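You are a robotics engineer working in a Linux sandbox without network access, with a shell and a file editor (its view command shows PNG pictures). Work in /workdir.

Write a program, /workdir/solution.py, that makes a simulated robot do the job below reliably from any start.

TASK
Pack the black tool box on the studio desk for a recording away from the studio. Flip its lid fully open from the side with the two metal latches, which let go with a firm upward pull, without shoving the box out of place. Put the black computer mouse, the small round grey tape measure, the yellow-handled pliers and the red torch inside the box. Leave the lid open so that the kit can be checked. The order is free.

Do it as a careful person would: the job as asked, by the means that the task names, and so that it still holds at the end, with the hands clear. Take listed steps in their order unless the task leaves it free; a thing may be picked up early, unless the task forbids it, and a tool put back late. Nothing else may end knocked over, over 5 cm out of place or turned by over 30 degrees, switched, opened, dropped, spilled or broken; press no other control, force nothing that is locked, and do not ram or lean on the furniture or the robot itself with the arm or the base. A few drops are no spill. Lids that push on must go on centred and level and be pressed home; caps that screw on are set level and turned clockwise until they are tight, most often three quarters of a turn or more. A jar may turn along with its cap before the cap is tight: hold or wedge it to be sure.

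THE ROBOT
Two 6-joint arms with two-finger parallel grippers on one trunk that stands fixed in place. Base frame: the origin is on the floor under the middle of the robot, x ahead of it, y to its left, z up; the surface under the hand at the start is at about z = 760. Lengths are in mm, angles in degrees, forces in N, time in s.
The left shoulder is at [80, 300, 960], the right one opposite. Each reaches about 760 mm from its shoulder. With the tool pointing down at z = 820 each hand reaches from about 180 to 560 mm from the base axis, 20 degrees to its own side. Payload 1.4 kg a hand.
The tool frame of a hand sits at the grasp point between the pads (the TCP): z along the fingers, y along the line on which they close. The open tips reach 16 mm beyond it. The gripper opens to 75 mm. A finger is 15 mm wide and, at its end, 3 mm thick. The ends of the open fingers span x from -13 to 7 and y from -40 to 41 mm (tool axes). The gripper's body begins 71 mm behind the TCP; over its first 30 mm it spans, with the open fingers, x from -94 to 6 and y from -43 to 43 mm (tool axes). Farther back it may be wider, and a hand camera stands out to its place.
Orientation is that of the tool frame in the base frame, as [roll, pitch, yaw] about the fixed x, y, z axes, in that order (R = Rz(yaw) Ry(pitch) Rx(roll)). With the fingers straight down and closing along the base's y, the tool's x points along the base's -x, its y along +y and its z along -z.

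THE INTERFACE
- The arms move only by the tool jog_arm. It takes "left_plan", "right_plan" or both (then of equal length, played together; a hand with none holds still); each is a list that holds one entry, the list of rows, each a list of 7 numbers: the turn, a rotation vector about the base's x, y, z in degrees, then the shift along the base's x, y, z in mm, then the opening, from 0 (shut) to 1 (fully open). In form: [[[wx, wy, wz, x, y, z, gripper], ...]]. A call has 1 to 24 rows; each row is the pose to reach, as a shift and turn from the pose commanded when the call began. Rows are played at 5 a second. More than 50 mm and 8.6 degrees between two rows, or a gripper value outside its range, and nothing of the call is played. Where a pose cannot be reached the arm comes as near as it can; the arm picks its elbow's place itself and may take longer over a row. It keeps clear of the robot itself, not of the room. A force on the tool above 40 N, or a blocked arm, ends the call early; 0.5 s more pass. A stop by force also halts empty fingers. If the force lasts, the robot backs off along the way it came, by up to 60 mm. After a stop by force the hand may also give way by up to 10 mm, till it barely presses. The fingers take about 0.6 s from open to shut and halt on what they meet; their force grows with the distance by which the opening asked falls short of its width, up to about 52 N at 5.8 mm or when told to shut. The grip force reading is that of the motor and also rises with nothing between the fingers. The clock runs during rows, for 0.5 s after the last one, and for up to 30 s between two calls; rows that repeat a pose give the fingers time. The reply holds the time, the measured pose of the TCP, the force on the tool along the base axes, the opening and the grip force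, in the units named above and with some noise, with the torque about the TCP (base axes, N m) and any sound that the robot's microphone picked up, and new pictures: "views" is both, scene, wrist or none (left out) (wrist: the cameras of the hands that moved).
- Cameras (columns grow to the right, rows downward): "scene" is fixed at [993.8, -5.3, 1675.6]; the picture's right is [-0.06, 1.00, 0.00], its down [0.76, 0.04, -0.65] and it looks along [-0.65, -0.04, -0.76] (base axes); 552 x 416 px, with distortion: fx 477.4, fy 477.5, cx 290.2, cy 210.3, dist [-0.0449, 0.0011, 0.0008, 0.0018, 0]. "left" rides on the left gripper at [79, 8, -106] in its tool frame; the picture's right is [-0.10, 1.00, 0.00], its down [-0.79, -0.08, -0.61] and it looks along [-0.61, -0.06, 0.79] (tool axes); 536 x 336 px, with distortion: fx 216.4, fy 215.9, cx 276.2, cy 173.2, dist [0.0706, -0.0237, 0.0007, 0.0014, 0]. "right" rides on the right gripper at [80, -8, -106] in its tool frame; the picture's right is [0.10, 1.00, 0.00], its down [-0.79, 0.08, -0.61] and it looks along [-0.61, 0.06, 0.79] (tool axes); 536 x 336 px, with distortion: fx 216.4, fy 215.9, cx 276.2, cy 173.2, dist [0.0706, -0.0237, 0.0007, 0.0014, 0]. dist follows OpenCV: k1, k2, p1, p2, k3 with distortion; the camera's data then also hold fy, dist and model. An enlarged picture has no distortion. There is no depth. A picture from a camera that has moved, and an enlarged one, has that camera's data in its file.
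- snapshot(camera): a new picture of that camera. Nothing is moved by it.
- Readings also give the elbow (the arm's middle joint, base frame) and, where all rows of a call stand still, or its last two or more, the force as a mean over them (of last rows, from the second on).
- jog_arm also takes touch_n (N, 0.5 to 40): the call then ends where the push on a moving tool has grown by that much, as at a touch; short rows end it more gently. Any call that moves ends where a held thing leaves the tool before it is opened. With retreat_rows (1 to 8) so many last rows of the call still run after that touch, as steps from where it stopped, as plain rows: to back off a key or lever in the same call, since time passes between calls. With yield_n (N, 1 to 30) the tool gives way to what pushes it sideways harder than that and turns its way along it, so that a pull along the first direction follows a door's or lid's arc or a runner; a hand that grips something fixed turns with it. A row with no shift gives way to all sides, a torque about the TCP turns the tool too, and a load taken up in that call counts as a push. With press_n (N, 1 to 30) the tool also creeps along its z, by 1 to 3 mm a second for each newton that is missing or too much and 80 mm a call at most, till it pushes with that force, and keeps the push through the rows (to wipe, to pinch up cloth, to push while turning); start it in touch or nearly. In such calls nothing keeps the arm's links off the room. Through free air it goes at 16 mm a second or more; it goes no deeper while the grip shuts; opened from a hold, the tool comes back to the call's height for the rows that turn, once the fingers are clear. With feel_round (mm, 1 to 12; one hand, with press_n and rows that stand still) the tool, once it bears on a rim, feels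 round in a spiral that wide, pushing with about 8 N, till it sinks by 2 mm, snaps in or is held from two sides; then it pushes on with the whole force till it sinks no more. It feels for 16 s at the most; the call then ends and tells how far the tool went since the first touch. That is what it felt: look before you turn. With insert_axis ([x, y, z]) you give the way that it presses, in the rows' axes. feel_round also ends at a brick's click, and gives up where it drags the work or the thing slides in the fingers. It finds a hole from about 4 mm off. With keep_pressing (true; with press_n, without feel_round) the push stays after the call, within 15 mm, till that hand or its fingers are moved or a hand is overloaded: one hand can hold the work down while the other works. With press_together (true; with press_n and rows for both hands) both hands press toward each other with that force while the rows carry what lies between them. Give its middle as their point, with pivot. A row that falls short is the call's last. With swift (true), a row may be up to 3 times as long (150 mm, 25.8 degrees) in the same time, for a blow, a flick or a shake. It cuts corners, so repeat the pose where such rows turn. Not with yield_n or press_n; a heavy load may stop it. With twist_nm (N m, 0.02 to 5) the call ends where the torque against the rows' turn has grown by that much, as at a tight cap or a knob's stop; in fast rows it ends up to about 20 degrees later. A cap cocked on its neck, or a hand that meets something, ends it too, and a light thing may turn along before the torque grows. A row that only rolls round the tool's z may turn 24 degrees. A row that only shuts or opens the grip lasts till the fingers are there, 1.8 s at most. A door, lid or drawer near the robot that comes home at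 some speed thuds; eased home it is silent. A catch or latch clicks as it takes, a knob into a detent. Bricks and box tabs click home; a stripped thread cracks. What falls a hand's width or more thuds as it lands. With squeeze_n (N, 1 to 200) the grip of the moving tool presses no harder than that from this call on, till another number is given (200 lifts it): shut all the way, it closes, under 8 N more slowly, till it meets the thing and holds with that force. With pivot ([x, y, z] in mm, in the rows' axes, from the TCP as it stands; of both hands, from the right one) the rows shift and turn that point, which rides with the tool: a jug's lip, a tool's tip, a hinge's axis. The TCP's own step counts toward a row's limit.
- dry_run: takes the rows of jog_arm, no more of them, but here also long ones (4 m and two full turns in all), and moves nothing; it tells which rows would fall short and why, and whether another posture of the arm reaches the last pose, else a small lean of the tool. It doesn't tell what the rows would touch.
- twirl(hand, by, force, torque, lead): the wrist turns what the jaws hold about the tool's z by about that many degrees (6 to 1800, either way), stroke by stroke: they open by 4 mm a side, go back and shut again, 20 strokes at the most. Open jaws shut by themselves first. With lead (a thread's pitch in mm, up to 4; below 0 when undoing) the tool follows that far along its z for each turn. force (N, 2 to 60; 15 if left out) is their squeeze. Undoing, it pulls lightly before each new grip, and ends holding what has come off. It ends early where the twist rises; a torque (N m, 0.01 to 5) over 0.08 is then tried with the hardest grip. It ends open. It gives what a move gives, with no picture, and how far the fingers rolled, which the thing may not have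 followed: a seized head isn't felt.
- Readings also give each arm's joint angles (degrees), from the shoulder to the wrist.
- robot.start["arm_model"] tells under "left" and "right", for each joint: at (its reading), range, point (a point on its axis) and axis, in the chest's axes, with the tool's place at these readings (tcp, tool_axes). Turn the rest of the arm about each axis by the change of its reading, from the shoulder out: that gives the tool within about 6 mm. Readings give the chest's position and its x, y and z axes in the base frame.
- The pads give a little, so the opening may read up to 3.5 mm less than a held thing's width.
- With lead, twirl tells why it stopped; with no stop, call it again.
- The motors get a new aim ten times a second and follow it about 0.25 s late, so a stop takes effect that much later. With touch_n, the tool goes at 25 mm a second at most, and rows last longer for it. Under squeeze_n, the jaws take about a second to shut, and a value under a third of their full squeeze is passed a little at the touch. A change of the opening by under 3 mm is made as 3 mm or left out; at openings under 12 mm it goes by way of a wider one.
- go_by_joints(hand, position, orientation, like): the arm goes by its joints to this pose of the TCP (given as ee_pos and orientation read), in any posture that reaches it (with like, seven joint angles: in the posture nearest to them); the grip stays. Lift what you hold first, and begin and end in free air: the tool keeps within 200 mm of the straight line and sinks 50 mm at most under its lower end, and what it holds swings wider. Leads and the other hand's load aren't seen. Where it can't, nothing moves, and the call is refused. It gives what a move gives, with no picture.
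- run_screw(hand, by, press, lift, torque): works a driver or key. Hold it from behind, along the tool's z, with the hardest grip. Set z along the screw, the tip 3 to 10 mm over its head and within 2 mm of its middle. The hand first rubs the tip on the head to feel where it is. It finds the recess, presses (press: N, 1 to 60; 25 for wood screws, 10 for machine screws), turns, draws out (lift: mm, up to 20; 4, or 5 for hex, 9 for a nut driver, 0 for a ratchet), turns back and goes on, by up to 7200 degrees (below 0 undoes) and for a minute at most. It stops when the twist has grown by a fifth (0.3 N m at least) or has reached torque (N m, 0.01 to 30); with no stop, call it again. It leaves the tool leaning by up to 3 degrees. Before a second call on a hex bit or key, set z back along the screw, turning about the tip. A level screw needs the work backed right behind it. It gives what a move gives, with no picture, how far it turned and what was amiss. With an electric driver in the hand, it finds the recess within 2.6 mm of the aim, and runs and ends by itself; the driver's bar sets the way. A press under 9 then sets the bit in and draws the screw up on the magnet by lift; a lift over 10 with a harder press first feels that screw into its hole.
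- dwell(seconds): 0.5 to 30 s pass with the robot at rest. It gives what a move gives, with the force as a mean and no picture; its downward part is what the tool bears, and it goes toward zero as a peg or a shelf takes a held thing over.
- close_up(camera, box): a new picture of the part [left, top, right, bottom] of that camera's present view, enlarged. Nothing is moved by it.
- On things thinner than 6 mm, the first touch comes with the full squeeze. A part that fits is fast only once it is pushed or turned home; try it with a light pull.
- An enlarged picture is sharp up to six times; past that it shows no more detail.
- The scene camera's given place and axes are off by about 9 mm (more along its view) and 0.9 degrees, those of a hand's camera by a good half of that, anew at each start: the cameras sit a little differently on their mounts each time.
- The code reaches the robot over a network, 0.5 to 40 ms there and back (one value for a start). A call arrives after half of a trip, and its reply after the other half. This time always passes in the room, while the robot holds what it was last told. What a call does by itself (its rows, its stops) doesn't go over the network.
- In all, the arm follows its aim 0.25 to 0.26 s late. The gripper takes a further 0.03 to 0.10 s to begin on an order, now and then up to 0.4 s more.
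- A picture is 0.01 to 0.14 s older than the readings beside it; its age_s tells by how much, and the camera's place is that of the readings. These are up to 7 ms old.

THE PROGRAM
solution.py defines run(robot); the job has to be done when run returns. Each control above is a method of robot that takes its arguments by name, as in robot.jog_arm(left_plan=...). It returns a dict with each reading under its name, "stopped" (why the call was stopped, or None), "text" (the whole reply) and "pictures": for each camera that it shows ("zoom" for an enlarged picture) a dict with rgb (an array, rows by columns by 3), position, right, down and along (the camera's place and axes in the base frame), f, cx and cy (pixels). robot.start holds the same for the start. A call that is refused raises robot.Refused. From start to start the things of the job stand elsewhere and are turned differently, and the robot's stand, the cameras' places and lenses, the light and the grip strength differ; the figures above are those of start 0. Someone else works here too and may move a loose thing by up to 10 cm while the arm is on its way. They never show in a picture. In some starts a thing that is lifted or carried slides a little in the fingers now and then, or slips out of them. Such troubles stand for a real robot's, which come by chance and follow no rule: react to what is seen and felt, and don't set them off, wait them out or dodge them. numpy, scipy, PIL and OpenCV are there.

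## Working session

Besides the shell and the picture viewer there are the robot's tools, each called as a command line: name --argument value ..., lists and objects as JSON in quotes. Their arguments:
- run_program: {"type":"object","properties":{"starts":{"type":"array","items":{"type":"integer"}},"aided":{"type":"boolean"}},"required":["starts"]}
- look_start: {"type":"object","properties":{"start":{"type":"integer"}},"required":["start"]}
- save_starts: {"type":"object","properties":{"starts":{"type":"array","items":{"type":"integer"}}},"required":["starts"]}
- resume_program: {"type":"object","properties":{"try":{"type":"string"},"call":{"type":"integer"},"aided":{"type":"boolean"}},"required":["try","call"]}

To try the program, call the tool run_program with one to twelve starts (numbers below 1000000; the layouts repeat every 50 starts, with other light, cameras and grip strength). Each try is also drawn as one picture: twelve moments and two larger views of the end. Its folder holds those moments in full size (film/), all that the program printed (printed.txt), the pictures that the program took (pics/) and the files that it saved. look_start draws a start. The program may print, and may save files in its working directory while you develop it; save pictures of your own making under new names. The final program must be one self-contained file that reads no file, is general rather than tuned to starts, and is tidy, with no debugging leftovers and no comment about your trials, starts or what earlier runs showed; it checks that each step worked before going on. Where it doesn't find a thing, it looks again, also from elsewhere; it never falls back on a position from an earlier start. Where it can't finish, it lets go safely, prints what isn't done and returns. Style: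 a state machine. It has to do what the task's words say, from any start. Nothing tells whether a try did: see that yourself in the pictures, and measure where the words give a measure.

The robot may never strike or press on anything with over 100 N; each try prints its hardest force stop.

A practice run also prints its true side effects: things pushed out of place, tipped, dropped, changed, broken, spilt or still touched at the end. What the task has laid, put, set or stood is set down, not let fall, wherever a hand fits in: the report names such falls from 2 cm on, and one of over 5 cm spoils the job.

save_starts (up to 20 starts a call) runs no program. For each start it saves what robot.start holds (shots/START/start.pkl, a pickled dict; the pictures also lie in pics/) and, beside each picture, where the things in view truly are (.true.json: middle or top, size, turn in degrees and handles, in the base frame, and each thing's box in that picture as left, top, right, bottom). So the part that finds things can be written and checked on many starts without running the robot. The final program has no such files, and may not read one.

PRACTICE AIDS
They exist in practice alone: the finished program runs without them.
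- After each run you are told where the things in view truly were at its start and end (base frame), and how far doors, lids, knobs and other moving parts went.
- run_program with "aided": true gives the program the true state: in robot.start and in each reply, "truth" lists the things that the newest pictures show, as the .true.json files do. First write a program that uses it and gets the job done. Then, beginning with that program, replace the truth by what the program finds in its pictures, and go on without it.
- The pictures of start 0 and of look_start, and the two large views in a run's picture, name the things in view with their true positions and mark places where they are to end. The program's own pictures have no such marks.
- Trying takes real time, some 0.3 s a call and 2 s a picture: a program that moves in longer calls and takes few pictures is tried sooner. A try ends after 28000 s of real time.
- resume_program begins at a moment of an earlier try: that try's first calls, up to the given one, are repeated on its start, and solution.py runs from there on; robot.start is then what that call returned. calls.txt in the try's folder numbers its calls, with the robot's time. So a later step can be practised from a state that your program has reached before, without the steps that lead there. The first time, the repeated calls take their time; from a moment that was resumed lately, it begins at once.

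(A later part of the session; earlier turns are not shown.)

```bash
cd /workdir/dev; cat p0_head.py p1_kin.py
```

```text
"""Open the tool box and pack the mouse, the tape measure, the pliers and the torch into it.

The hand cameras calibrate the arms and find everything by its edges. `Job` is the state machine:
survey, unlatch, open_lid, then pick, put and check for each thing, and finish; `choose` selects
the next step, `find` looks for a thing that is not where it was, and `recover` follows a failure.
Lengths are in mm, angles in degrees and forces in N, all in the robot's base frame.
"""

import copy
import functools
import itertools
import re

import cv2
import numpy as np
from scipy.spatial.transform import Rotation

DESK = 760.0
OPEN = 75.0
UP = np.array([0.0, 0.0, 1.0])
SIDES = {"left": 1.0, "right": -1.0}
RANDOM = np.random.default_rng(1)


# ---------------------------------------------------------------- geometry

def unit(v):
    v = np.asarray(v, float)
    return v / np.maximum(np.linalg.norm(v, axis=-1, keepdims=True), 1e-9)


def turn(axis, degrees):
    """Rotation matrix (or a stack of them) about an axis."""
    vectors = np.multiply.outer(np.asarray(degrees, float), unit(axis))
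    return Rotation.from_rotvec(vectors.reshape(-1, 3), degrees=True).as_matrix().reshape(vectors.shape[:-1] + (3, 3))


def rotvec(matrix):
    return Rotation.from_matrix(matrix).as_rotvec(degrees=True)


def rotmat(vector):
    return Rotation.from_rotvec(vector, degrees=True).as_matrix()


def wrap(degrees, period=360.0):
    return (degrees + period / 2) % period - period / 2


def about(axis, degrees):
    """Rotation matrices about the x (0), y (1) or z (2) axis."""
    angle = np.radians(np.asarray(degrees, float))
    i, j = (axis + 1) % 3, (axis + 2) % 3
    matrix = np.zeros(angle.shape + (3, 3))
    matrix[..., axis, axis] = 1
    matrix[..., i, i] = matrix[..., j, j] = np.cos(angle)
    matrix[..., j, i], matrix[..., i, j] = np.sin(angle), -np.sin(angle)
    return matrix


def apply(matrix, vector):
    return (matrix @ np.asarray(vector, float)[..., None])[..., 0]


def tool_axes(yaw, tilt=0.0, lean=0.0):
    """Fingers down with the camera behind them, seen along `yaw`; `tilt` swings
    the fingers forward about the closing line, `lean` swings them sideways."""
    return about(2, yaw) @ about(0, lean) @ about(1, 180.0 - np.asarray(tilt))


def grid(*axes):
    return np.stack(np.meshgrid(*axes, indexing="ij"), -1).reshape(-1, len(axes)).astype(float)


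def pose_of(frame, point, axes=np.eye(3)):
    """A point and axes given in a frame (origin, axes), in the base frame."""
    return frame[0] + apply(frame[1], point), frame[1] @ axes


def relative(frame):
    """The base frame as seen from a frame."""
    return -frame[0] @ frame[1], frame[1].T


def climb(score, points, spread, rounds=6, keep=8, children=200, low=-np.inf, high=np.inf):
    """Best point and score of a random search that narrows round the best of `points`."""
    values = score(points)
    for i in range(rounds):
        best = np.argsort(-values)[:keep]
        noise = RANDOM.normal(size=(children, points.shape[1]))
        noise *= (RANDOM.uniform(size=noise.shape) < 0.7) * np.multiply(spread, 0.15 ** (i / rounds))
        new = np.clip(points[RANDOM.choice(best, children)] + noise, low, high)
        points, values = np.vstack([points[best], new]), np.append(values[best], score(new))
    return points[values.argmax()], values.max()


def polish(score, points, spread, rounds=4, children=30, low=-np.inf, high=np.inf):
    """Let each of several points climb to its own nearest peak; returns them and their scores."""
    for i in range(rounds):
        noise = RANDOM.normal(size=(len(points), children, points.shape[1])) * np.multiply(spread, 0.15 ** (i / rounds))
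        noise *= (RANDOM.uniform(size=noise.shape) < 0.7) * (np.arange(children) > 0)[:, None]
        trials = np.clip(points[:, None] + noise, low, high)
        values = score(trials.reshape(-1, points.shape[1])).reshape(len(points), children)
        points = trials[np.arange(len(points)), values.argmax(1)]
    return points, values.max(1)


def peaks(points, values, apart, count):
    """Indices of the best points that lie apart from each other."""
    found, left = [], np.argsort(-values)
    while len(left) and len(found) < count:
        found.append(left[0])
        left = left[np.linalg.norm(points[left] - points[left[0]], axis=1) > apart]
    return found


def search(score, low, high, count=2000, rounds=6):
    """Best point and score between two corners."""
    low, high = np.array(low, float), np.array(high, float)
    points = RANDOM.uniform(low, high, (count, len(low)))
    return climb(score, points, 0.12 * (high - low), rounds, max(count // 200, 8), max(count // 6, 200), low, high)


# -------------------------------------------------------------- kinematics
# Joints: base yaw, shoulder, elbow, wrist pitch, wrist yaw, roll (degrees).

Q_LOW = np.array([-120.0, -88.0, 2.0, -88.0, -88.0, -118.0])
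Q_HIGH = np.array([120.0, 118.0, 175.0, 88.0, 88.0, 118.0])
SHOULDER, UPPER_ARM, FOREARM, WRIST, HAND, CRANK = 20.0, 264.0, 252.2, 74.0, 166.3, 44.0
FOREARM_BEND = np.arctan2(60.0, 245.0)


def arm_base(side):
    return np.array([60.0, 300.0 * SIDES[side], 960.0])


def forward(side, q):
    """TCP, tool axes and the points (shoulder, elbow, forearm root, wrist, wrist centre, wrist motor)."""
    yaw, shoulder, elbow, pitch, swing, roll = np.moveaxis(np.radians(q), -1, 0)[..., None]
    out = np.concatenate([np.cos(yaw), np.sin(yaw), 0 * yaw], -1)
    across = np.cross(UP, out)

    def along(angle):
        return np.sin(angle) * out + np.cos(angle) * UP

    slope = shoulder + elbow + pitch
    p_shoulder = arm_base(side) + SHOULDER * out
    p_elbow = p_shoulder + UPPER_ARM * along(shoulder)
    p_wrist = p_elbow + FOREARM * along(shoulder + elbow - FOREARM_BEND)
    p_centre = p_wrist + WRIST * along(slope)
    z = np.cos(swing) * along(slope) + np.sin(swing) * across
    x0 = along(slope + np.pi / 2)
    x = np.cos(roll) * x0 + np.sin(roll) * np.cross(z, x0)
    p_root = p_elbow + 60 * along(shoulder + elbow - np.pi / 2)
    points = np.stack([p_shoulder, p_elbow, p_root, p_wrist, p_centre, p_centre - 84 * x0], -2)
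    return p_centre + HAND * z + CRANK * x, np.stack([x, np.cross(z, x), z], -1), points


def inverse(side, p, axes, nearest=False):
    """Joint angles for a tool pose (or a stack of them); out of reach they are NaN, or the nearest."""
    x, z = axes[..., 0], axes[..., 2]
    w = p - HAND * z - CRANK * x - arm_base(side)
    x, z = np.broadcast_to(x, w.shape), np.broadcast_to(z, w.shape)
    yaw = np.arctan2(w[..., 1], w[..., 0])
    out = np.stack([np.cos(yaw), np.sin(yaw), 0 * yaw], -1)
    swing = np.arcsin(np.clip((z * np.cross(UP, out)).sum(-1), -1, 1))
    slope = np.arctan2((z * out).sum(-1), z[..., 2]) % (2 * np.pi)
    r = (w * out).sum(-1) - WRIST * np.sin(slope) - SHOULDER
    h = w[..., 2] - WRIST * np.cos(slope)
    cosine = (r * r + h * h - UPPER_ARM ** 2 - FOREARM ** 2) / (2 * UPPER_ARM * FOREARM)
    bend = np.arccos(np.clip(cosine, -1, 1) if nearest else np.where(abs(cosine) <= 1, cosine, np.nan))
    shoulder = np.arctan2(r, h) - np.arctan2(FOREARM * np.sin(bend), UPPER_ARM + FOREARM * np.cos(bend))
    elbow = bend + FOREARM_BEND
    x0 = np.cos(slope)[..., None] * out - np.sin(slope)[..., None] * UP
    roll = np.arctan2((x * np.cross(z, x0)).sum(-1), (x * x0).sum(-1))
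    return np.degrees(np.stack([yaw, shoulder, elbow, slope - shoulder - elbow, swing, roll], -1))


def swung(side, q, shift):
    """The posture in which the three big joints alone have moved the fingertips by `shift`."""
    def tips(q):
        tcp, axes, _ = forward(side, q)
        return tcp + 16 * axes[..., 2]

    target, nudges = tips(q) + shift, np.eye(3, 6)
    for _ in range(3):
        levers = (tips(q[..., None, :] + 0.01 * nudges) - tips(q)[..., None, :]) / 0.01
        damped = levers @ np.swapaxes(levers, -1, -2) + 0.1 * np.eye(3)
        q = q + apply(np.linalg.inv(np.nan_to_num(damped, nan=0.0) + 1e-9 * np.eye(3)) @ levers, target - tips(q)) @ nudges
    return q


def joint_room(q):
    """Degrees left to the nearest joint limit or to the stretched elbow."""
    room = np.minimum(q - Q_LOW, Q_HIGH - q).min(-1)
    return np.nan_to_num(np.minimum(room, (q[..., 2] - 25.0) / 2), nan=-99.0)


# -------------------------------------------------------------- collisions

class Solid:
    """A box with rounded edges; with zero half sizes also a capsule or a ball."""

    def __init__(self, centre, half=(0, 0, 0), axes=np.eye(3), radius=0.0):
        self.centre, self.half = np.asarray(centre, float), np.asarray(half, float)
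        self.axes, self.radius = axes, radius

    def distance(self, points):
        d = abs((points - self.centre) @ self.axes) - self.half
        outside = np.maximum(d, 0)
        return np.sqrt((outside * outside).sum(-1)) + np.minimum(d.max(-1), 0) - self.radius

    def hides(self, eye, points):
        start, ray = (eye - self.centre) @ self.axes, (points - eye) @ self.axes + 1e-9
        a, b = (-self.half - self.radius - start) / ray, (self.half + self.radius - start) / ray
        return np.maximum(np.minimum(a, b).max(-1), 0) < np.minimum(np.maximum(a, b).min(-1), 1)


class Balls:
    """Several balls as one obstacle."""

    def __init__(self, centres, radii):
        self.centres, self.radii = centres, radii

    def distance(self, points):
        squares = (points * points).sum(-1)[..., None] - 2 * points @ self.centres.T + (self.centres ** 2).sum(-1)
        return (np.sqrt(np.maximum(squares, 0)) - self.radii).min(-1)


DESK_TOP = Solid([700, 0, DESK - 100], [1500, 1500, 100])
CHEST = Solid([50, 0, 835], [128, 445, 40])
MAST = Solid([0, 0, 1300], [0, 0, 450], radius=40)


def hand_balls(opening):
    """Balls (x, y, z, radius) in the tool frame that cover fingers, body and camera."""
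    finger = [(2, 12, 4), (-6, 12, 4), (1, -2, 5), (-16, -2, 5), (-1, -20, 7), (-30, -20, 7),
              (-3, -42, 10), (-27, -42, 10), (-51, -42, 10), (-6, -68, 13), (-44, -68, 13), (-82, -68, 13)]
    balls = [(x, s * (opening / 2 + r - 2), z, r) for x, z, r in finger for s in (-1, 1)]
    balls += [(x, y, -86, 18) for x in (-12, -76) for y in (-27, 0, 27)]
    balls += [(-44, 0, -120, 33), (2, 0, -126, 9), (26, 0, -123, 9), (52, 0, -120, 9), (84, 0, -113, 22)]
    return np.array(balls, float)


ARM_MIX = np.array([(1 - t, t, 0, 0, 0, 0) for t in (0.4, 0.6, 0.8, 1.0)]
                   + [(0, 0, 1 - t, t, 0, 0) for t in np.linspace(0, 1, 8)]
                   + [(0, 0, 0, 0.5, 0.5, 0), (0, 0, 0, 0, 1, 0), (0, 0, 0, 0, 0.45, 0.55), (0, 0, 0, 0, 0, 1)])
ARM_RADII = np.array([40] * 4 + [36] + [32] * 5 + [36, 42, 36, 35, 39, 39], float)


def arm_balls(side, q, hand):
    """Centres (..., n, 3) and radii (n) of balls over the whole arm; `hand` are those in the tool frame."""
    tcp, axes, points = forward(side, q)
    centres = [tcp[..., None, :] + hand[:, :3] @ np.swapaxes(axes, -1, -2), ARM_MIX @ points]
    return np.concatenate(centres, -2), np.concatenate([hand[:, 3], ARM_RADII])


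def gap(centres, radii, solids):
    return np.min([(solid.distance(centres) - radii).min(-1) for solid in solids], 0)


def clearance(side, q, hand, solids):
    """Smallest gap in mm between the arm and the solids, or the hand and its own shoulder, for each posture."""
    centres, radii = arm_balls(side, np.nan_to_num(q), hand)
    shoulder = gap(centres[..., :len(hand), :], hand[:, 3], [Solid(arm_base(side), radius=66)])
    return np.where(np.isnan(q).any(-1), -99.0, np.minimum(gap(centres, radii, solids), shoulder))


def straddle(point, axes, opening, floor):
    """How far back along the fingers the TCP must stay from a point for their tips to clear a floor."""
    tips = hand_balls(opening)[:8]
    lowest = (axes[..., 2, :] @ tips[:, :3].T - tips[:, 3]).min(-1)
    return np.maximum(floor - lowest - point[..., 2], 0) / np.maximum(-axes[..., 2, 2], 0.1)


Q_WEIGHT = np.array([1.0, 1.0, 0.8, 0.6, 0.5, 0.3])


def joint_line(a, b, step=2.0):
    count = int(np.linalg.norm((b - a) * Q_WEIGHT) / step) + 1
    return a + (b - a) * np.linspace(0, 1, count + 1)[:, None]


def find_path(start, goal, is_free, rounds=1200):
    """Corners of a free path in joint space (two random trees, then short cuts), or None."""
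    def passable(a, b):
        return is_free(joint_line(a, b)).all()

    if passable(start, goal):
        return [start, goal]
    trees = [([start], [None]), ([goal], [None])]

    def grow(tree, target):
        nodes, parents = tree
        near = int(np.argmin(np.linalg.norm((np.array(nodes) - target) * Q_WEIGHT, axis=1)))
        line = joint_line(nodes[near], target)
        free = np.append(is_free(line), False)
        reach = int(np.argmin(free)) - 1
        if reach > 0:
            nodes.append(line[reach] if reach == len(line) - 1 else line[(reach + 1) * 2 // 3])
            parents.append(near)
        return reach > 0, reach == len(line) - 1

    def branch(tree):
        nodes, parents = tree
        index, out = len(nodes) - 1, []
        while index is not None:
            out.append(nodes[index])
            index = parents[index]
        return out

    for i in range(rounds):
        middle = start + (goal - start) * RANDOM.uniform()
        spread = np.array([15, 25, 25, 30, 20, 20]) * (0.5 + min(i / 150, 1.5))
        target = np.clip(middle + RANDOM.normal(size=6) * spread, Q_LOW + 5, Q_HIGH - 5)
        first, second = trees[i % 2], trees[1 - i % 2]
        if grow(first, target)[0] and grow(second, first[0][-1])[1]:
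            break
    else:
        return None
    path = branch(trees[0])[::-1] + branch(trees[1])[1:]
    for _ in range(40):
        i, j = sorted(RANDOM.choice(len(path) - 1, 2))
        a = path[i] + (path[i + 1] - path[i]) * RANDOM.uniform()
        b = path[j] + (path[j + 1] - path[j]) * RANDOM.uniform()
        if i < j and passable(a, b):
            path = path[:i + 1] + [a, b] + path[j + 1:]
    return path
```

```bash
cd /workdir/dev; cat p3_arm.py p4_box.py
```

```text
# -------------------------------------------------------------------- arms

class Failed(Exception):
    """A step did not work; the state machine decides what follows."""


def jog(orders, **options):
    """Play equally long lists of poses on one or both arms; False after a stop or a row that fell short."""
    arms = list(orders)
    rows, last = [], [arm.aim for arm in arms]
    for poses in zip(*orders.values()):
        steps = [(new[0] - old[0], rotvec(new[1] @ old[1].T)) for new, old in zip(poses, last)]
        size = max(max(np.linalg.norm(shift) / 49, np.linalg.norm(swing) / 8.45) for shift, swing in steps)
        shares = [3 / max(size, 3)] if options.get("swift") else np.linspace(0, 1, int(size) + 2)[1:]
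        rows += [[(old[0] + shift * t, rotmat(swing * t) @ old[1]) for old, (shift, swing) in zip(last, steps)] for t in shares]
        last = rows[-1]
    if len(arms) == 1 and arms[0].squeeze:
        options["squeeze_n"] = arms[0].squeeze
    for i in range(0, len(rows), 24):
        parts = dict(zip(arms, zip(*rows[i:i + 24])))
        plans = {arm.side + "_plan": [np.round([[*rotvec(axes @ arm.aim[1].T), *(tcp - arm.aim[0]), arm.opening / OPEN]
                                                for tcp, axes in part], 4).tolist()] for arm, part in parts.items()}
        reply = arms[0].robot.jog_arm(**plans, **options)
        short = [int(row) for row in re.findall(r"out of reach.*?row (\d+)", reply["text"])]
        for arm in (arms[0], arms[0].other):
            arm.reply = reply
            if reply["stopped"]:
                arm.anchor()
                arm.adrift = True
            elif arm in parts:
                arm.aim, arm.goal = parts[arm][min(short, default=0) - 1], arm.q if short else arm.goal
        if reply["stopped"] or short:
            return False
    return True


class Arm:
    """One arm, moved in true joint angles: the readings plus the calibration."""

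    FRICTION = np.array([0.17, 0.1, 0.3, 0.25, 0.32, 0.3])
    STIFFNESS = np.array([90.0, 90.0, 90.0, 12.0, 12.0, 12.0])
    WRIST_LEAD = 7.5

    def __init__(self, robot, side):
        self.robot, self.side, self.other = robot, side, None
        self.reply = robot.start
        self.calibration = Calibration()
        self.aim = reading_pose(self.reply, side)
        self.goal = self.q
        self.heading, self.trim, self.adrift = np.zeros(6), np.zeros(6), False
        self.opening, self.squeeze = OPEN, None
        self.load, self.weight = np.zeros((0, 4)), 0.0

    @property
    def q(self):
        return inverse(self.side, *reading_pose(self.reply, self.side), nearest=True) + self.calibration.values[:6]

    @property
    def pose(self):
        return forward(self.side, self.q)[:2]

    @property
    def miss(self):
        return self.pose[0] - forward(self.side, self.goal)[0]

    @property
    def width(self):
        return self.reply[self.side + "_gripper_width"]

    @property
    def balls(self):
        return np.vstack([hand_balls(max(self.opening, self.width)), self.load])

    def anchor(self):
        """Take the readings for the commanded pose."""
        self.aim, self.goal, self.trim = reading_pose(self.reply, self.side), self.q, np.zeros(6)

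    def lag(self, q):
        """Degrees by which friction holds each joint back; the shoulder's grows with the arm's reach."""
        reach = np.linalg.norm((forward(self.side, q)[2][4] - arm_base(self.side))[:2])
        return (self.FRICTION + np.eye(6)[1] * reach / 900) * self.heading

    def give(self, q, force, torque=(0, 0, 0)):
        """Degrees by which the order must lead each joint for the TCP to exert a force and a torque."""
        tcp, axes, _ = forward(self.side, q + np.vstack([np.zeros(6), np.degrees(0.001) * np.eye(6)]))
        effort = (tcp[1:] - tcp[0]) @ force + 1000 * np.radians(rotvec(axes[1:] @ axes[0].T)) @ torque
        lead = np.degrees(effort / self.STIFFNESS)
        return lead * self.WRIST_LEAD / max(*abs(lead[3:]), self.WRIST_LEAD)

    def order(self, q, *effort):
        """The pose to ask for to get to a posture, ahead of friction and load."""
        self.heading = np.clip(self.heading + (q - self.goal) / 0.15, -1, 1)
        self.goal = q
        lead = self.trim + self.lag(q) + self.give(q, *(effort or [self.weight * UP]))
        return forward(self.side, np.clip(q + lead - self.calibration.values[:6], Q_LOW, Q_HIGH))[:2]

    def play(self, postures, **options):
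        return jog({self: [self.order(q) for q in postures]}, **options)

    def follow(self, line, step, **options):
        """Move along a dense line of postures, by about `step` mm a row."""
        tcp = forward(self.side, line)[0]
        length = np.maximum(np.linalg.norm(np.diff(tcp, axis=0), axis=1), 5.2 * np.linalg.norm(np.diff(line, axis=0), axis=1))
        run = np.r_[0, np.cumsum(length / np.broadcast_to(step, len(line))[1:] + 1e-9)]
        stops = np.linspace(0, run[-1], int(run[-1]) + 2)[1:]
        return self.play(np.stack([np.interp(stops, run, column) for column in line.T], 1), **options)

    def straight(self, tcp, axes=None, step=10.0, **options):
        start, start_axes, _ = forward(self.side, self.goal)
        t = np.linspace(0, 1, 25)[:, None]
        swing = np.zeros(3) if axes is None else rotvec(axes @ start_axes.T)
        line = inverse(self.side, start + (tcp - start) * t, rotmat(swing * t) @ start_axes, nearest=True)
        return self.follow(np.clip(line, Q_LOW - 1, Q_HIGH + 1), step, **options)

    def settle(self, tolerance=1.5):
        """In free air, work off what sag and friction leave between the goal and the readings."""
        for _ in range(4):
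            if np.linalg.norm(self.miss) < tolerance:
                break
            error = self.goal - self.q
            heading = np.where(abs(error) > 0.12, np.sign(error), self.heading)
            self.trim = np.clip(self.trim + np.where(heading * self.heading > 0, 0.8, 0.4) * error, -5, 5)
            self.heading = heading
            self.play([self.goal])

    def grip(self, opening, squeeze=None):
        self.opening, self.squeeze = float(np.clip(opening, 0, OPEN)), squeeze or self.squeeze
        jog({self: [self.aim] * 3})

    def look(self):
        view = View(self.side, {**self.reply, "pictures": self.robot.snapshot(camera=self.side)["pictures"]})
        view.position, view.axes = self.calibration.camera(view, self.calibration.values)
        return view

    def solids(self, q=None, margin=0.0):
        """The arm as an obstacle to the other one."""
        hand = np.vstack([[(-5, 0, -5, 34), (-25, 0, -40, 52), (-44, 0, -95, 62), (65, 0, -113, 42)], self.load])
        centres, radii = arm_balls(self.side, self.q if q is None else q, hand)
        return [Balls(centres, radii + margin)]

    def route(self, goal, solids, margin=35.0):
        """A line of postures round the solids, closer to them only near a tight start or goal."""
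        start, balls = self.goal, self.balls
        ends = np.array([start, goal])
        tight = clearance(self.side, ends, balls, solids) - 2

        def is_free(q):
            away = np.linalg.norm((q[:, None] - ends) * Q_WEIGHT, axis=-1)
            needed = np.minimum(wanted, (tight + 0.03 * wanted * np.maximum(away - 2, 0)).min(1))
            return (clearance(self.side, q, balls, solids) > needed) & (joint_room(q) > min(0, joint_room(ends).min() - 1))

        for wanted in (margin, margin / 2, margin / 5):
            path = find_path(start, goal, is_free)
            if path:
                return np.vstack([joint_line(a, b, 0.5) for a, b in zip(path, path[1:])])
        raise Failed("no free path for the %s arm" % self.side)

    def travel(self, goal, solids, margin=35.0):
        """Go round the solids to a posture. After a stop the commanded pose is known only roughly, till the arm hangs free again."""
        tcp, axes = reading_pose(self.reply, self.side)
        if self.adrift and max(np.linalg.norm(tcp - self.aim[0]), 4 * np.linalg.norm(rotvec(axes @ self.aim[1].T))) > 15 + 8 * self.weight:
            note("  anchor", self.side, tcp - self.aim[0], rotvec(axes @ self.aim[1].T))  #D
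            self.anchor()
        line = self.route(goal, solids, margin)
        self.trim = np.zeros(6)
        done = self.follow(line, np.clip(clearance(self.side, line, self.balls, solids) * 0.8, 8, 40))
        if done and self.adrift and not self.weight:
            note("  adrift", self.side, self.miss)  #D
            self.aim, self.adrift = forward(self.side, self.q + self.lag(goal) - self.calibration.values[:6])[:2], False
            return self.play([goal])
        return done


# ----------------------------------------------------------------- the box

class Box:
    """The tool box: its place (x, y, yaw) and its lid's angle."""

    HINGE = np.array([0.0, 106.0, 124.0])
    BAR_HEIGHT, LID_TOP, FLOOR, WIDE_OPEN = 191.0, 177.0, 4.0, 105.0
    INSIDE = np.array([190.0, 94.0])

    def __init__(self, place, angle=0.0):
        self.place, self.angle = np.array(place, float), angle

    @property
    def frame(self):
        return np.append(self.place[:2], DESK), about(2, self.place[2])

    @property
    def is_open(self):
        return self.angle > 98

    def contains(self, places):
        return (abs((places[..., :2] - self.place[:2]) @ self.frame[1][:2, :2]) < self.INSIDE).all(-1)

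    def lid_frame(self, angle):
        """The frame in which the lid, at any angle, keeps the coordinates it has when shut."""
        hinge, axes = pose_of(self.frame, self.HINGE, about(0, -np.asarray(angle, float)))
        return hinge - apply(axes, self.HINGE), axes

    @staticmethod
    def block(frame, centre, half, radius=0.0):
        return Solid(pose_of(frame, centre)[0], np.subtract(half, radius), frame[1], radius)

    def body(self):
        return [self.block(self.frame, (0, 0, 62), (199, 105, 62), 2)]

    def walls(self):
        return [self.block(self.frame, centre, half) for s in (-1, 1)
                for centre, half in (((0, 100 * s, 62), (199, 5, 62)), ((195 * s, 0, 62), (4, 105, 62)))]

    def lid(self, angle):
        return [self.block(self.lid_frame(angle), (0, 0, 150), (199, 105, 27), 10)]

    def bar(self, angle):
        return [self.block(self.lid_frame(angle), (0, 0, 187), (88, 12, 11), 6)]

    def skirt(self, angle):
        return [self.block(self.lid_frame(angle), (0, -102, 150), (199, 3, 27))]

    def lid_load(self, angle):
        """The force at the bar that carries the lid."""
        return 6.0 * np.cos(np.radians(angle + 16)) * self.lid_frame(angle / 2 + 10)[1][:, 2]

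    def solids(self):
        return (self.walls() if self.angle > 45 else self.body()) + self.lid(self.angle) + self.bar(self.angle)

    def agreement(self, views, states, sigma):
        """How well the views bear out states (x, y, yaw, lid angle) of the box."""
        body = frames(states)
        hinge, axes = pose_of(body, self.HINGE, about(0, -states[:, 3]))
        lid = hinge - apply(axes, self.HINGE), axes
        shapes = (RIM_EDGES, OPEN_LID_EDGES) if states[0, 3] > 45 else (BODY_EDGES, LID_EDGES)
        parts = [agreement(shape, "grey", sigma, views, *frame, margin=300) for shape, frame in zip(shapes, (body, lid))]
        return (np.mean(parts, 0) + np.min(parts, 0)) / 2

    def fit(self, views, reach, angles):
        """The best state within `reach` mm of the present place, and its score; a far one has to be clearly better."""
        spread = np.array([reach, reach, reach / 4])
        bounds = np.append(self.place - spread, angles[0]), np.append(self.place + spread, angles[1])
        states = RANDOM.uniform(*bounds, (reach ** 2, 4))
        states = states[peaks(states * (1, 1, 3, 1), self.agreement(views, states, 3.5), 25, 12)]
        states = np.vstack([states, np.append(self.place, np.clip(self.angle, *angles))])
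        for sigma in (2.5, 1.2, 0.6):
            states, scores = polish(lambda x: self.agreement(views, x, sigma), states, np.multiply(sigma, (4, 4, 1.2, 2)), 5, 30, *bounds)
        best = np.argmax(scores - np.interp(np.linalg.norm(states[:, :2] - self.place[:2], axis=1), (12, 40), (0, 0.09)))
        return climb(lambda x: self.agreement(views, x, 0.6), states[best, None], (1.5, 1.5, 0.4, 0.8), 4, 6, 80, *bounds)


def room_and_gap(side, q, hand, solids, enough=25.0):
    """How comfortable postures are, in mm: the lesser of their joint room and their clearance."""
    value = np.minimum(3 * joint_room(q), enough)
    reached = value > 0
    if reached.any():
        value[reached] = np.minimum(value[reached], clearance(side, q[reached], hand, solids))
    return np.where(reached, value, value - 60)


def wrist_levers(side, q, way):
    """The torque in N m on each wrist joint from one newton on the fingertips."""
    tcp, axes, _ = forward(side, np.nan_to_num(q)[..., None, :] + 0.01 * np.eye(7, 6, -1)[[0, 4, 5, 6]])
    tips = (tcp + 16 * axes[..., 2]) @ way
    return np.degrees(tips[..., 1:] - tips[..., :1]) / 10


class Lift:
    """A way for one hand to hold the carry bar and raise the lid to an angle, with a load in N on the wrist."""

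    LOW, HIGH = (-1, -45, -45, -48, -25), (1, 50, 45, 48, 25)

    def __init__(self, box, side, angle, solids, lean=0.0, load=0.0):
        self.box, self.side, self.angle, self.solids, self.lean, self.load = box, side, angle, solids, lean, load
        self.choice, self.value = search(self.score, self.LOW, self.HIGH, 1500, 5)
        self.held = None

    def poses(self, angle, back=0.0, choices=None):
        flip, tilt, first_lean, last_lean, along = (self.choice if choices is None else choices).T
        lean = first_lean + (last_lean - first_lean) * np.asarray(angle) / self.angle
        axes = about(0, lean) @ tool_axes(180 * (flip > 0), tilt)
        point = np.multiply.outer(along, (1, 0, 0)) + self.box.BAR_HEIGHT * UP
        back = back + straddle(point, axes, 24, self.box.LID_TOP + 1)
        return pose_of(self.box.lid_frame(angle), point - axes[..., 2] * back[..., None], axes)

    def posture(self, angle, back=0.0, choices=None):
        return inverse(self.side, *self.poses(angle, back, choices))

    def holding(self, angle):
        """The hand's pose at a lid angle, with the bar as it was last gripped."""
        return pose_of(self.box.lid_frame(angle), *self.held)

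    def rolled(self, tcp, axes, most, least):
        """The posture with the hand rolled the way the lid opens, by as much as the joints allow."""
        q = inverse(self.side, tcp, turn(self.box.frame[1][:, 0], -np.linspace(most, least, 25)) @ axes, nearest=True)
        return q[np.minimum(joint_room(q), 8).argmax()]

    def angle_at(self, tcp):
        """The lid angle at which the hand on the bar would be as high as this."""
        angles = np.arange(56.0)
        return np.interp(tcp[2], self.holding(angles)[0][:, 2], angles)

    def score(self, choices):
        hand, values = hand_balls(45)[12:], []
        steps = [(angle, 0) for angle in np.linspace(0, self.angle, int(self.angle / 20) + 2)] + [(0, 30), (self.angle, 30)]
        for angle, back in steps:
            solids = self.solids + self.box.body() + self.box.lid(angle)
            values.append(room_and_gap(self.side, self.posture(angle, back, choices), hand, solids, 18) + (back > 0) * 6)
        _, tilt, first_lean, last_lean, along = (choices - (0, 0, self.lean, self.lean, 0)).T
        strain = (tilt / 25) ** 2 + (first_lean / 18) ** 2 + (last_lean / 22) ** 2 + (along / 15) ** 2
        torque = self.load * abs(wrist_levers(self.side, self.posture(0, 0, choices), UP)).max(-1)
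        strain += 15 * np.maximum(torque - 1.1, 0) ** 2
        return np.min(values, 0) - strain - ((choices[:, 2] - choices[:, 3]) / 30) ** 2


class Push:
    """A way for the shut fingers of the other hand to get under the raised lid and push it over."""

    LOW, HIGH = (-60, -140, -60, -60, -35, -20, -180), (60, 140, 60, 60, 20, 40, 180)
    LAST = 88.0

    def __init__(self, box, side, wedge, solids, holder):
        self.box, self.side, self.wedge, self.solids, self.holder = box, side, wedge, solids, holder
        self.first = wedge / 2
        self.choice, self.value = search(self.score, self.LOW, self.HIGH, 4000, 7)

    def poses(self, angle, back=0.0, choices=None):
        choices = self.choice if choices is None else choices
        share = ((np.asarray(angle) - self.first) / (self.LAST - self.first))[..., None]
        along, heading, rise = np.moveaxis(choices[..., 0:6:2] * (1 - share) + choices[..., 1:6:2] * share, -1, 0)
        depth = np.interp(angle, (30, 75), (0, 46)) + 0 * along
        tip = pose_of(self.box.lid_frame(angle), np.stack([along, 0 * along - 68 + depth / 5, 124 + depth], -1))[0]
        axes = tool_axes(self.box.place[2] + 90 + heading, 90 + rise) @ about(2, choices[..., 6])
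        return tip - axes[..., 2] * (16 + back), axes

    def posture(self, angle, back=0.0, choices=None):
        return inverse(self.side, *self.poses(angle, back, choices))

    def score(self, choices):
        hand, box, values = hand_balls(0), self.box, []
        fixed = self.solids + box.body()
        for back in (0, 35, 70):
            solids = fixed + self.holder + box.lid(self.wedge) + (box.lid(0) if back == 70 else [])
            values.append(room_and_gap(self.side, self.posture(self.first, back, choices), hand, solids))
        values.append(room_and_gap(self.side, self.posture(self.wedge, 0, choices), hand, fixed + self.holder))
        for angle in np.linspace(self.wedge, self.LAST, 6):
            q = self.posture(angle, 0, choices)
            values.append(room_and_gap(self.side, q, hand[18:], fixed + box.lid(angle)) + 8)
            if angle > 55:
                values.append(room_and_gap(self.side, q, hand[:18], box.skirt(angle)) + 8)
        return np.min(values, 0) - 0.04 * abs(choices[:, 2:4]).sum(1) - 0.01 * abs(choices[:, :2]).sum(1)


class Blow:
    """A brisk stroke of the shut fingers that jerks the latches open while the other hand has the carry bar.

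    The box is lighter than the latches' hold, so a steady pull alone mostly lifts it whole.
    Each level holds the rows of the hand on the bar and those of the striking one, as shifts in mm toward
    the hinge and upward. The former also rolls with the lid, and its EASE rows keep a freed lid from shutting.
    """

    def __init__(self, box, side, solids):
        self.box, self.side, self.solids = box, side, solids
        self.choice, self.value = search(self.score, self.LOW, self.HIGH, 5000, 8)

    def posture(self, shift, choices=None, height=None):
        """The posture with the fingertips shifted from the touch, when the box hangs by `height`."""
        origin, axes = self.box.frame
        frame = origin + (self.HANG if height is None else height) * UP, axes
        q = inverse(self.side, *pose_of(frame, *self.touch(self.choice if choices is None else choices)))
        return swung(self.side, q, axes[:, 1:] @ shift)

    def score(self, choices):
        hand, way = hand_balls(0), [self.posture(shift, choices) for shift in ((0, 0), self.START, *self.PASSES)]
        values = [room_and_gap(self.side, q, hand[18:], self.box.solids(), 15) for q in way[:2]]
        values += [room_and_gap(self.side, q, hand, self.solids, 15) for q in way]
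        rate = np.nan_to_num(np.linalg.norm(way[1] - way[0], axis=-1)) / np.linalg.norm(self.START)
        levers = wrist_levers(self.side, way[0], self.box.frame[1][:, 1:] @ unit(self.START))
        give = 1000 * (levers ** 2 / Arm.STIFFNESS[3:]).sum(-1)
        return np.min(values, 0) - self.strain(choices) - 5 * give - 10 * np.maximum(rate - 0.3, 0)


class Flick(Blow):
    """Upward, under the lip between the two latches, with the box hanging just over the desk."""

    LOW, HIGH = (-20, -75, -15, -180), (20, 75, 30, 180)
    HANG, LEAN, TUG, START, CLEAR = 36.0, 0.0, (15, 90), (-2, -52), (-42, -20)
    PASSES, EASE = ((18, 95), (-42, 75), (-2, -70), CLEAR), [(0, -31, 6)]
    LEVELS = (([(0, -20, 0), (0, -36, 0)], [(18, 93), (-42, 75), (-50, 60)]),
              ([(-48, 32, 12), (-8, -103, 12), (-8, -40, 0)], [(8, -80), (54, 35), (-14, 125), (-50, 60)]))
    TIP = np.array([(x + t * widen, s * (3 + 6 * t), 16 - 30 * t)
                    for x, widen in ((-8, -18), (-1, -8), (6, 2)) for s in (-1, 1) for t in np.linspace(0, 1.2, 37)])

    def hook(self, choices):
        """Tool axes, the spot of the fingertips that meets the lip, and how steeply they slope off it there."""
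        axes = tool_axes(90 + choices[..., 1], 90 - choices[..., 2]) @ about(2, choices[..., 3])
        x, y, z = np.moveaxis(self.TIP @ np.swapaxes(axes, -1, -2), -1, 0)
        depth = y.max(-1, keepdims=True) - y
        low, top, high = ((z - 8 * np.maximum(depth - d, 0)).max(-1) for d in (2.5, 4.5, 5.5))
        return axes, np.stack([x[..., ::37].mean(-1), y.max(-1), top], -1), np.degrees(np.arctan2(high - low, 3))

    def touch(self, choices):
        axes, spot, _ = self.hook(choices)
        return np.multiply.outer(choices[..., 0], (1, 0, 0)) + (0, -103, 126) - spot, axes

    def strain(self, choices):
        return (choices[:, 0] / 8) ** 2 + 0.4 * np.maximum(self.hook(choices)[2] - 15, 0)


class Knock(Blow):
    """Level, on the wall under the hinge: for latches that face away, out of the arms' reach."""

    LOW, HIGH = (-120, -60, -10, -180), (120, 60, 60, 180)
    HANG, LEAN, TUG, START, CLEAR = 0.0, -8.0, (90, 80), (75, 0), (75, 0)
    PASSES, EASE = ((-50, 0),), [(-20, 0, 14), (0, 5, 10)]
    LEVELS = (([(40, -65, 0), (105, 65, 0)], [(88, 0), (-58, 12), (30, 0), CLEAR]),
              ([(30, 25, 13), (88, 135, 9)], [(84, 0), (-63, 20), (40, -5), CLEAR]))

    def touch(self, choices):
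        axes = tool_axes(choices[..., 1] - 90, 90 - choices[..., 2]) @ about(2, choices[..., 3])
        return np.multiply.outer(choices[..., 0], (1, 0, 0)) + (0, 104, 118) - 16 * axes[..., 2], axes

    def strain(self, choices):
        return 6 + (choices[:, 0] / 30) ** 2 + (choices[:, 1] / 25) ** 2 + ((choices[:, 2] - 10) / 15) ** 2
```

```bash
cd /workdir/dev; cat p5_things.py
```

```text
# -------------------------------------------------------------- the things

class Kind:
    """A kind of thing: its look, the score that shows it is there, its bulk and how it is gripped.

    The grip is `width` wide, at `height`, within `along` of the middle, and may lean sideways by `lean`.
    The fingers shut with `squeeze` newtons while their tips bear on the desk with `press`.
    """

    def __init__(self, name, look, sure, balls, width, height, along, lean, weight, squeeze, press):
        self.name, self.look, self.sure, self.balls = name, look, sure, np.array(balls, float)
        self.width, self.height, self.along, self.lean, self.weight = width, height, along, lean, weight
        self.squeeze, self.press, self.opening = squeeze, press, min(width + 26, OPEN)

    def fits(self, width):
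        return abs(width - self.width) < min(12, self.width / 2)


def pliers(spread):
    """Pliers with the handles `spread` degrees apart: nearly shut they are taken by both handles, else by one."""
    joint, by_one = np.array([44.0, 0, 0]), spread > 6
    frame = relative((np.array([-10, 17.9, 0]), about(2, -6.4))) if by_one else (np.zeros(3), about(2, -spread / 2))
    shape, balls = [], []
    for side, axes in ((1, np.eye(3)), (-1, about(2, spread))):
        half = pose_of(frame, joint - axes @ joint, axes)
        shape.append(placed(handle_shape(side), *half))
        balls.append(pose_of(half, [(x, 20 * side, 8) for x in (-78, -50, -22, 6)] + [(46 + 11 * side, 0, 8), (80, 0, 8)])[0])
    return Kind("pliers", Look(np.vstack(shape), "yellow", period=360), 0.5, np.c_[np.vstack(balls), np.full(12, 8)],
                14 if by_one else 50, 8, (-62, 8), 10, 2.0, 45, 3.0)


TORCH = Kind("torch", Look(torch_shape(), "red"), 0.42,
             [(x, 0, 15 + (x + 70) / 30, 15) for x in (-68, -45, -22, 0, 22)] + [(45, 0, 22, 22), (64, 0, 22, 22)],
             31, 17, (-52, 14), 30, 1.7, 45, 1.0)
MOUSE = Kind("mouse", Look(mouse_shape(), clear=(78, 54)), 0.38,
             [(x, y, 19, 19) for x in (-37, -12, 12, 37) for y in (-12, 12)], 63, 17, (-20, 16), 20, 1.0, 28, 1.5)
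TAPE = Kind("tape measure", Look(tape_shape(), clear=(58, 40)), 0.34,
            [(x, y, z, 6) for x in (-29, 29) for y in (-10, 10) for z in (6, 61)] + [(x, 0, z, 16) for x in (-17, 17) for z in (17, 50)],
            32, 36, (-4, 4), 12, 1.5, 40, 0.0)
FLAT_TAPE = Kind("tape measure", Look(round_shape([(29, 33.5), (33, 28)], [(3, 29, 33.5)]), clear=(56, 56), step=(7, 7, 180)), 0.44,
                 [(x, y, 17, 17) for x in (-12, 12) for y in (-12, 12)], 66, 16, (-1, 1), 5, 1.5, 40, 1.5)
FORMS = [[pliers(spread) for spread in np.linspace(0, 26, 7)], [TORCH], [MOUSE], [TAPE, FLAT_TAPE]]
KINDS = [forms[0] for forms in FORMS]; PLIERS = KINDS[0]  #D
REGION = (170, -560), (720, 440)


class Thing:
    """A thing of the kit, in which of its forms it lies, and where it is thought to be."""

    def __init__(self, forms):
        self.kind, self.forms, self.place, self.tries, self.missed = forms[0], forms, None, 0, []
        self.seen = self.waits = self.held = self.packed = False

    @property
    def frame(self):
        return np.append(self.place[:2], DESK + self.packed * Box.FLOOR), about(2, self.place[2])

    def doubt(self, place):
        """What a place loses in score for each time that the thing was sought there in vain."""
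        return 0.05 * sum(np.linalg.norm(place[:2] - missed[:2]) < 15 for missed in self.missed)

    def solids(self):
        return [Balls(pose_of(self.frame, self.kind.balls[:, :3])[0], self.kind.balls[:, 3] + 1)]


def backed(tcp, axes, back, up=0.0):
    """A pose drawn back along the fingers and raised."""
    return tcp - axes[..., 2] * np.asarray(back)[..., None] + up * UP, axes


def comfort(count, checks):
    """A score for the least of several margins; a check is made only on rows that the earlier ones left some hope."""
    margin = np.full(count, 18.0)
    for check in checks:
        rows = np.flatnonzero(margin > -15)
        if len(rows):
            margin[rows] = np.minimum(margin[rows], check(rows))
        margin[margin <= -15] -= 5
    return np.interp(margin, (-400, -12, 0, 2, 5, 12, 18), (-500, -110, -45, -15, 3, 16, 20))


def hand_margin(side, tcp, axes, opening, solids):
    """The arm's room in mm at poses; the fingertips may come closer to things than the rest, and touch the desk."""
    hand = hand_balls(opening)
    tips = tcp[:, None] + hand[:12, :3] @ np.swapaxes(axes, 1, 2)
    free = gap(tips, hand[:12, 3], [solid for solid in solids if solid is not DESK_TOP])
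    return np.minimum(room_and_gap(side, inverse(side, tcp, axes), hand[12:], solids), np.minimum(free + 5, 3 * free))


class Reach:
    """Poses (x, y, z in the box; yaw, tilt, lean) in which a hand gets deep into the open box."""

    LOW, HIGH = (-170, -75, 0, -190, -45, -50), (170, 75, 125, 190, 72, 50)

    def __init__(self, box, side, solids):
        def score(x):
            tcp, axes = self.pose(box, x)
            margin = hand_margin(side, tcp, axes, 55, solids + box.solids())
            return 2 * np.minimum(margin, 12) - 0.6 * np.maximum(x[:, 2], 20) - 0.1 * abs(x[:, 5])

        points = RANDOM.uniform(self.LOW, self.HIGH, (120000, 6))
        points = points[joint_room(inverse(side, *self.pose(box, points))) > -1][:6000]
        points = np.vstack([points, self.LOW])
        points = points[peaks(points, score(points), 35, 120)]
        points, values = polish(score, points, (20, 12, 14, 10, 9, 9), 8, 24, self.LOW, self.HIGH)
        self.points = points[values > values.max() - 22]

    @staticmethod
    def pose(box, x):
        return pose_of(box.frame, x[..., :3])[0], tool_axes(*x[..., 3:].T)


class Move:
    """A way for one hand to take a thing and to set it down elsewhere.

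    Its first choices are the grip: which way round, tilt, lean, place along the thing, and the height to look from.
    """

    CLOSE, WAY_OUT = 30.0, ((0, 0), (22, 0), (22, 45))

    def __init__(self, thing, side, solids):
        self.thing, self.kind, self.side, self.solids = thing, thing.kind, side, solids
        self.low = (-1, -50, -self.kind.lean, self.kind.along[0], 35)
        self.high = (1, 62, self.kind.lean, self.kind.along[1], 90)
        self.choice, self.value, self.anywhere, self.early = None, -np.inf, False, False

    def grip(self, choices):
        """TCP and tool axes in the thing's frame."""
        flip, tilt, lean, along = choices.T[:4]
        axes = tool_axes(180 * (flip if self.kind is FLAT_TAPE else flip > 0), tilt, lean)
        point = np.multiply.outer(along, (1, 0, 0)) + self.kind.height * UP
        return backed(point, axes, straddle(point, axes, self.kind.width + 8, 1.5))

    def hold(self):
        return pose_of(self.thing.frame, *self.grip(self.choice))

    def load(self, choices):
        """Centres of the held thing's balls in the tool frame."""
        tcp, axes = self.grip(choices)
        return (self.kind.balls[:, :3] - tcp[..., None, :]) @ axes

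    def strain(self, choices):
        _, tilt, lean, along, hover = choices.T[:5]
        return ((tilt - 5) / 22) ** 2 + 6 * (lean / self.kind.lean) ** 2 + 6 * (along / self.kind.along[0]) ** 2 + (90 - hover) / 20

    def pick_checks(self, frame, choices, solids):
        def check(rows, limit):
            back = np.minimum(choices[rows, 4], limit)
            return hand_margin(self.side, *backed(tcp[rows], axes[rows], back), OPEN if limit else self.kind.opening, solids)

        tcp, axes = pose_of(frame, *self.grip(choices))
        return [functools.partial(check, limit=limit) for limit in (0, np.inf, self.CLOSE)]

    def place_checks(self, tcp, axes, load):
        def check(rows, back, up):
            at, turned = backed(tcp[rows], axes[rows], back, up)
            centres = at[:, None] + load[rows] @ np.swapaxes(turned, 1, 2)
            return np.minimum(hand_margin(self.side, at, turned, self.kind.width + 12, self.solids),
                              gap(centres, self.kind.balls[:, 3], hard) + 3)

        hard = [solid for solid in self.solids if isinstance(solid, Solid) and solid is not DESK_TOP]
        return [functools.partial(check, back=back, up=up) for back, up in self.WAY_OUT]

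    def picks(self, choices):
        return [] if self.anywhere else self.pick_checks(self.thing.frame, choices, self.solids)

    def seek(self, targets, low, high, spread):
        """Search all choices, starting from the given targets and from the grips that are within reach."""
        low, high = np.array(self.low + low, float), np.array(self.high + high, float)
        grips = RANDOM.uniform(self.low, self.high, (1500, 5))
        values = comfort(len(grips), self.picks(grips)) - self.strain(grips) / 2
        if values.max() > -90:
            grips = grips[values > values.max() - 16 + min(values.max(), 0) / 2]
            points = np.clip(np.c_[grips[RANDOM.choice(len(grips), len(targets))], targets], low, high)
            spread = np.r_[0.3, 10, 0.3 * self.kind.lean, 6, 12, spread]
            points = points[peaks(points / spread, self.score(points), 3, 16)]
            points = polish(self.score, points, spread, 7, 36, low, high)[0]
            self.choice, self.value = climb(self.score, points, 0.5 * spread, 8, 4, 200, low, high)


class Packing(Move):
    """Into the open box; its further choices are the hand's pose there."""

    WAY_OUT = ((0, 0), (22, 0), (22, 50), (22, 110))

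    def __init__(self, thing, side, solids, box, reach, packed, anywhere=False):
        super().__init__(thing, side, solids + box.solids())
        self.box, self.packed, self.anywhere = box, packed, anywhere
        spread = np.array([14, 10, 8, 7, 7, 6])
        targets = reach.points[RANDOM.choice(len(reach.points), 4000)]
        targets = targets + RANDOM.normal(size=targets.shape) * spread * RANDOM.uniform(0, 1.5, (len(targets), 1))
        self.seek(targets, Reach.LOW, Reach.HIGH, spread)

    def target(self, choices):
        """The hand's pose, raised till the thing clears the box's floor and what lies there, and the thing's fall."""
        (tcp, axes), radii = Reach.pose(self.box, choices[..., 5:]), self.kind.balls[:, 3]
        centres = tcp[..., None, :] + self.load(choices) @ np.swapaxes(axes, -1, -2)
        floor = DESK + self.box.FLOOR
        rise = np.maximum((floor + radii - centres[..., 2]).max(-1), straddle(tcp, axes, self.kind.width + 8, floor) * -axes[..., 2, 2])
        for other in self.packed:
            offsets = other.centres - centres[..., None, :]
            overlap = (radii[:, None] + other.radii) ** 2 - (offsets[..., :2] ** 2).sum(-1)
            rise = np.maximum(rise, np.where(overlap > 0, offsets[..., 2] + np.sqrt(abs(overlap)), 0).max((-1, -2)))
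        return tcp + rise[..., None] * UP, axes, centres[..., 2].mean(-1) + rise - floor - self.kind.balls[:, 2].mean()

    def score(self, choices):
        tcp, axes, fall = self.target(choices)
        load, (origin, turned) = self.load(choices), self.box.frame
        inside = abs((tcp[:, None] + load @ np.swapaxes(axes, 1, 2) - origin) @ turned)[..., :2]
        checks = [lambda rows: (self.box.INSIDE - inside - self.kind.balls[:, 3:]).min((1, 2)) + 9]
        checks += self.place_checks(tcp, axes, load) + self.picks(choices)
        if self.kind is TAPE:
            fall = fall + np.interp(abs(choices[:, 10] - choices[:, 2]), (10, 25), (0, 17))
        cost = np.interp(fall, (0, 15, 34, 44, 200), (0, 6, 17, 32, 400))
        depth = 0.012 * abs(tcp[:, 1] - arm_base(self.side)[1])
        return comfort(len(choices), checks) - self.strain(choices) - cost + depth


class Staging(Move):
    """To a spot on the desk from which a packing move can take it; its further choices are that place."""

    def __init__(self, thing, side, solids, brink, packing, early=False):
        super().__init__(thing, side, solids)
        self.brink, self.packing, self.early = brink, packing, early
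        low, high = (200, -420, -190), (600, 300, 190)
        self.seek(RANDOM.uniform(low, high, (9000, 3)), low, high, (20, 20, 12))

    def spot(self, choices):
        return np.concatenate([choices[..., 5:7], DESK + 0 * choices[..., 7:]], -1), about(2, choices[..., 7])

    def target(self, choices):
        return (*pose_of(self.spot(choices), *self.grip(choices)), 0.0)

    def score(self, choices):
        (origin, turned), packing = self.spot(choices), self.packing
        centres = origin[:, None] + self.kind.balls[:, :3] @ np.swapaxes(turned, 1, 2)
        others = [solid for solid in packing.solids + self.solids if solid is not DESK_TOP]
        checks = [lambda rows: gap(centres, self.kind.balls[:, 3], others) - 8,
                  lambda rows: np.minimum(gap(centres[rows], -20, [self.brink]), self.brink.distance(origin[rows]) - 28)]
        checks += packing.pick_checks((origin, turned), np.tile(packing.choice, (len(choices), 1)), packing.solids)
        checks += self.place_checks(*self.target(choices)[:2], self.load(choices))
        checks += self.picks(choices)
        return comfort(len(choices), checks) - self.strain(choices) - 0.008 * np.linalg.norm(choices[:, 5:7] - self.thing.place[:2], axis=1)
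```

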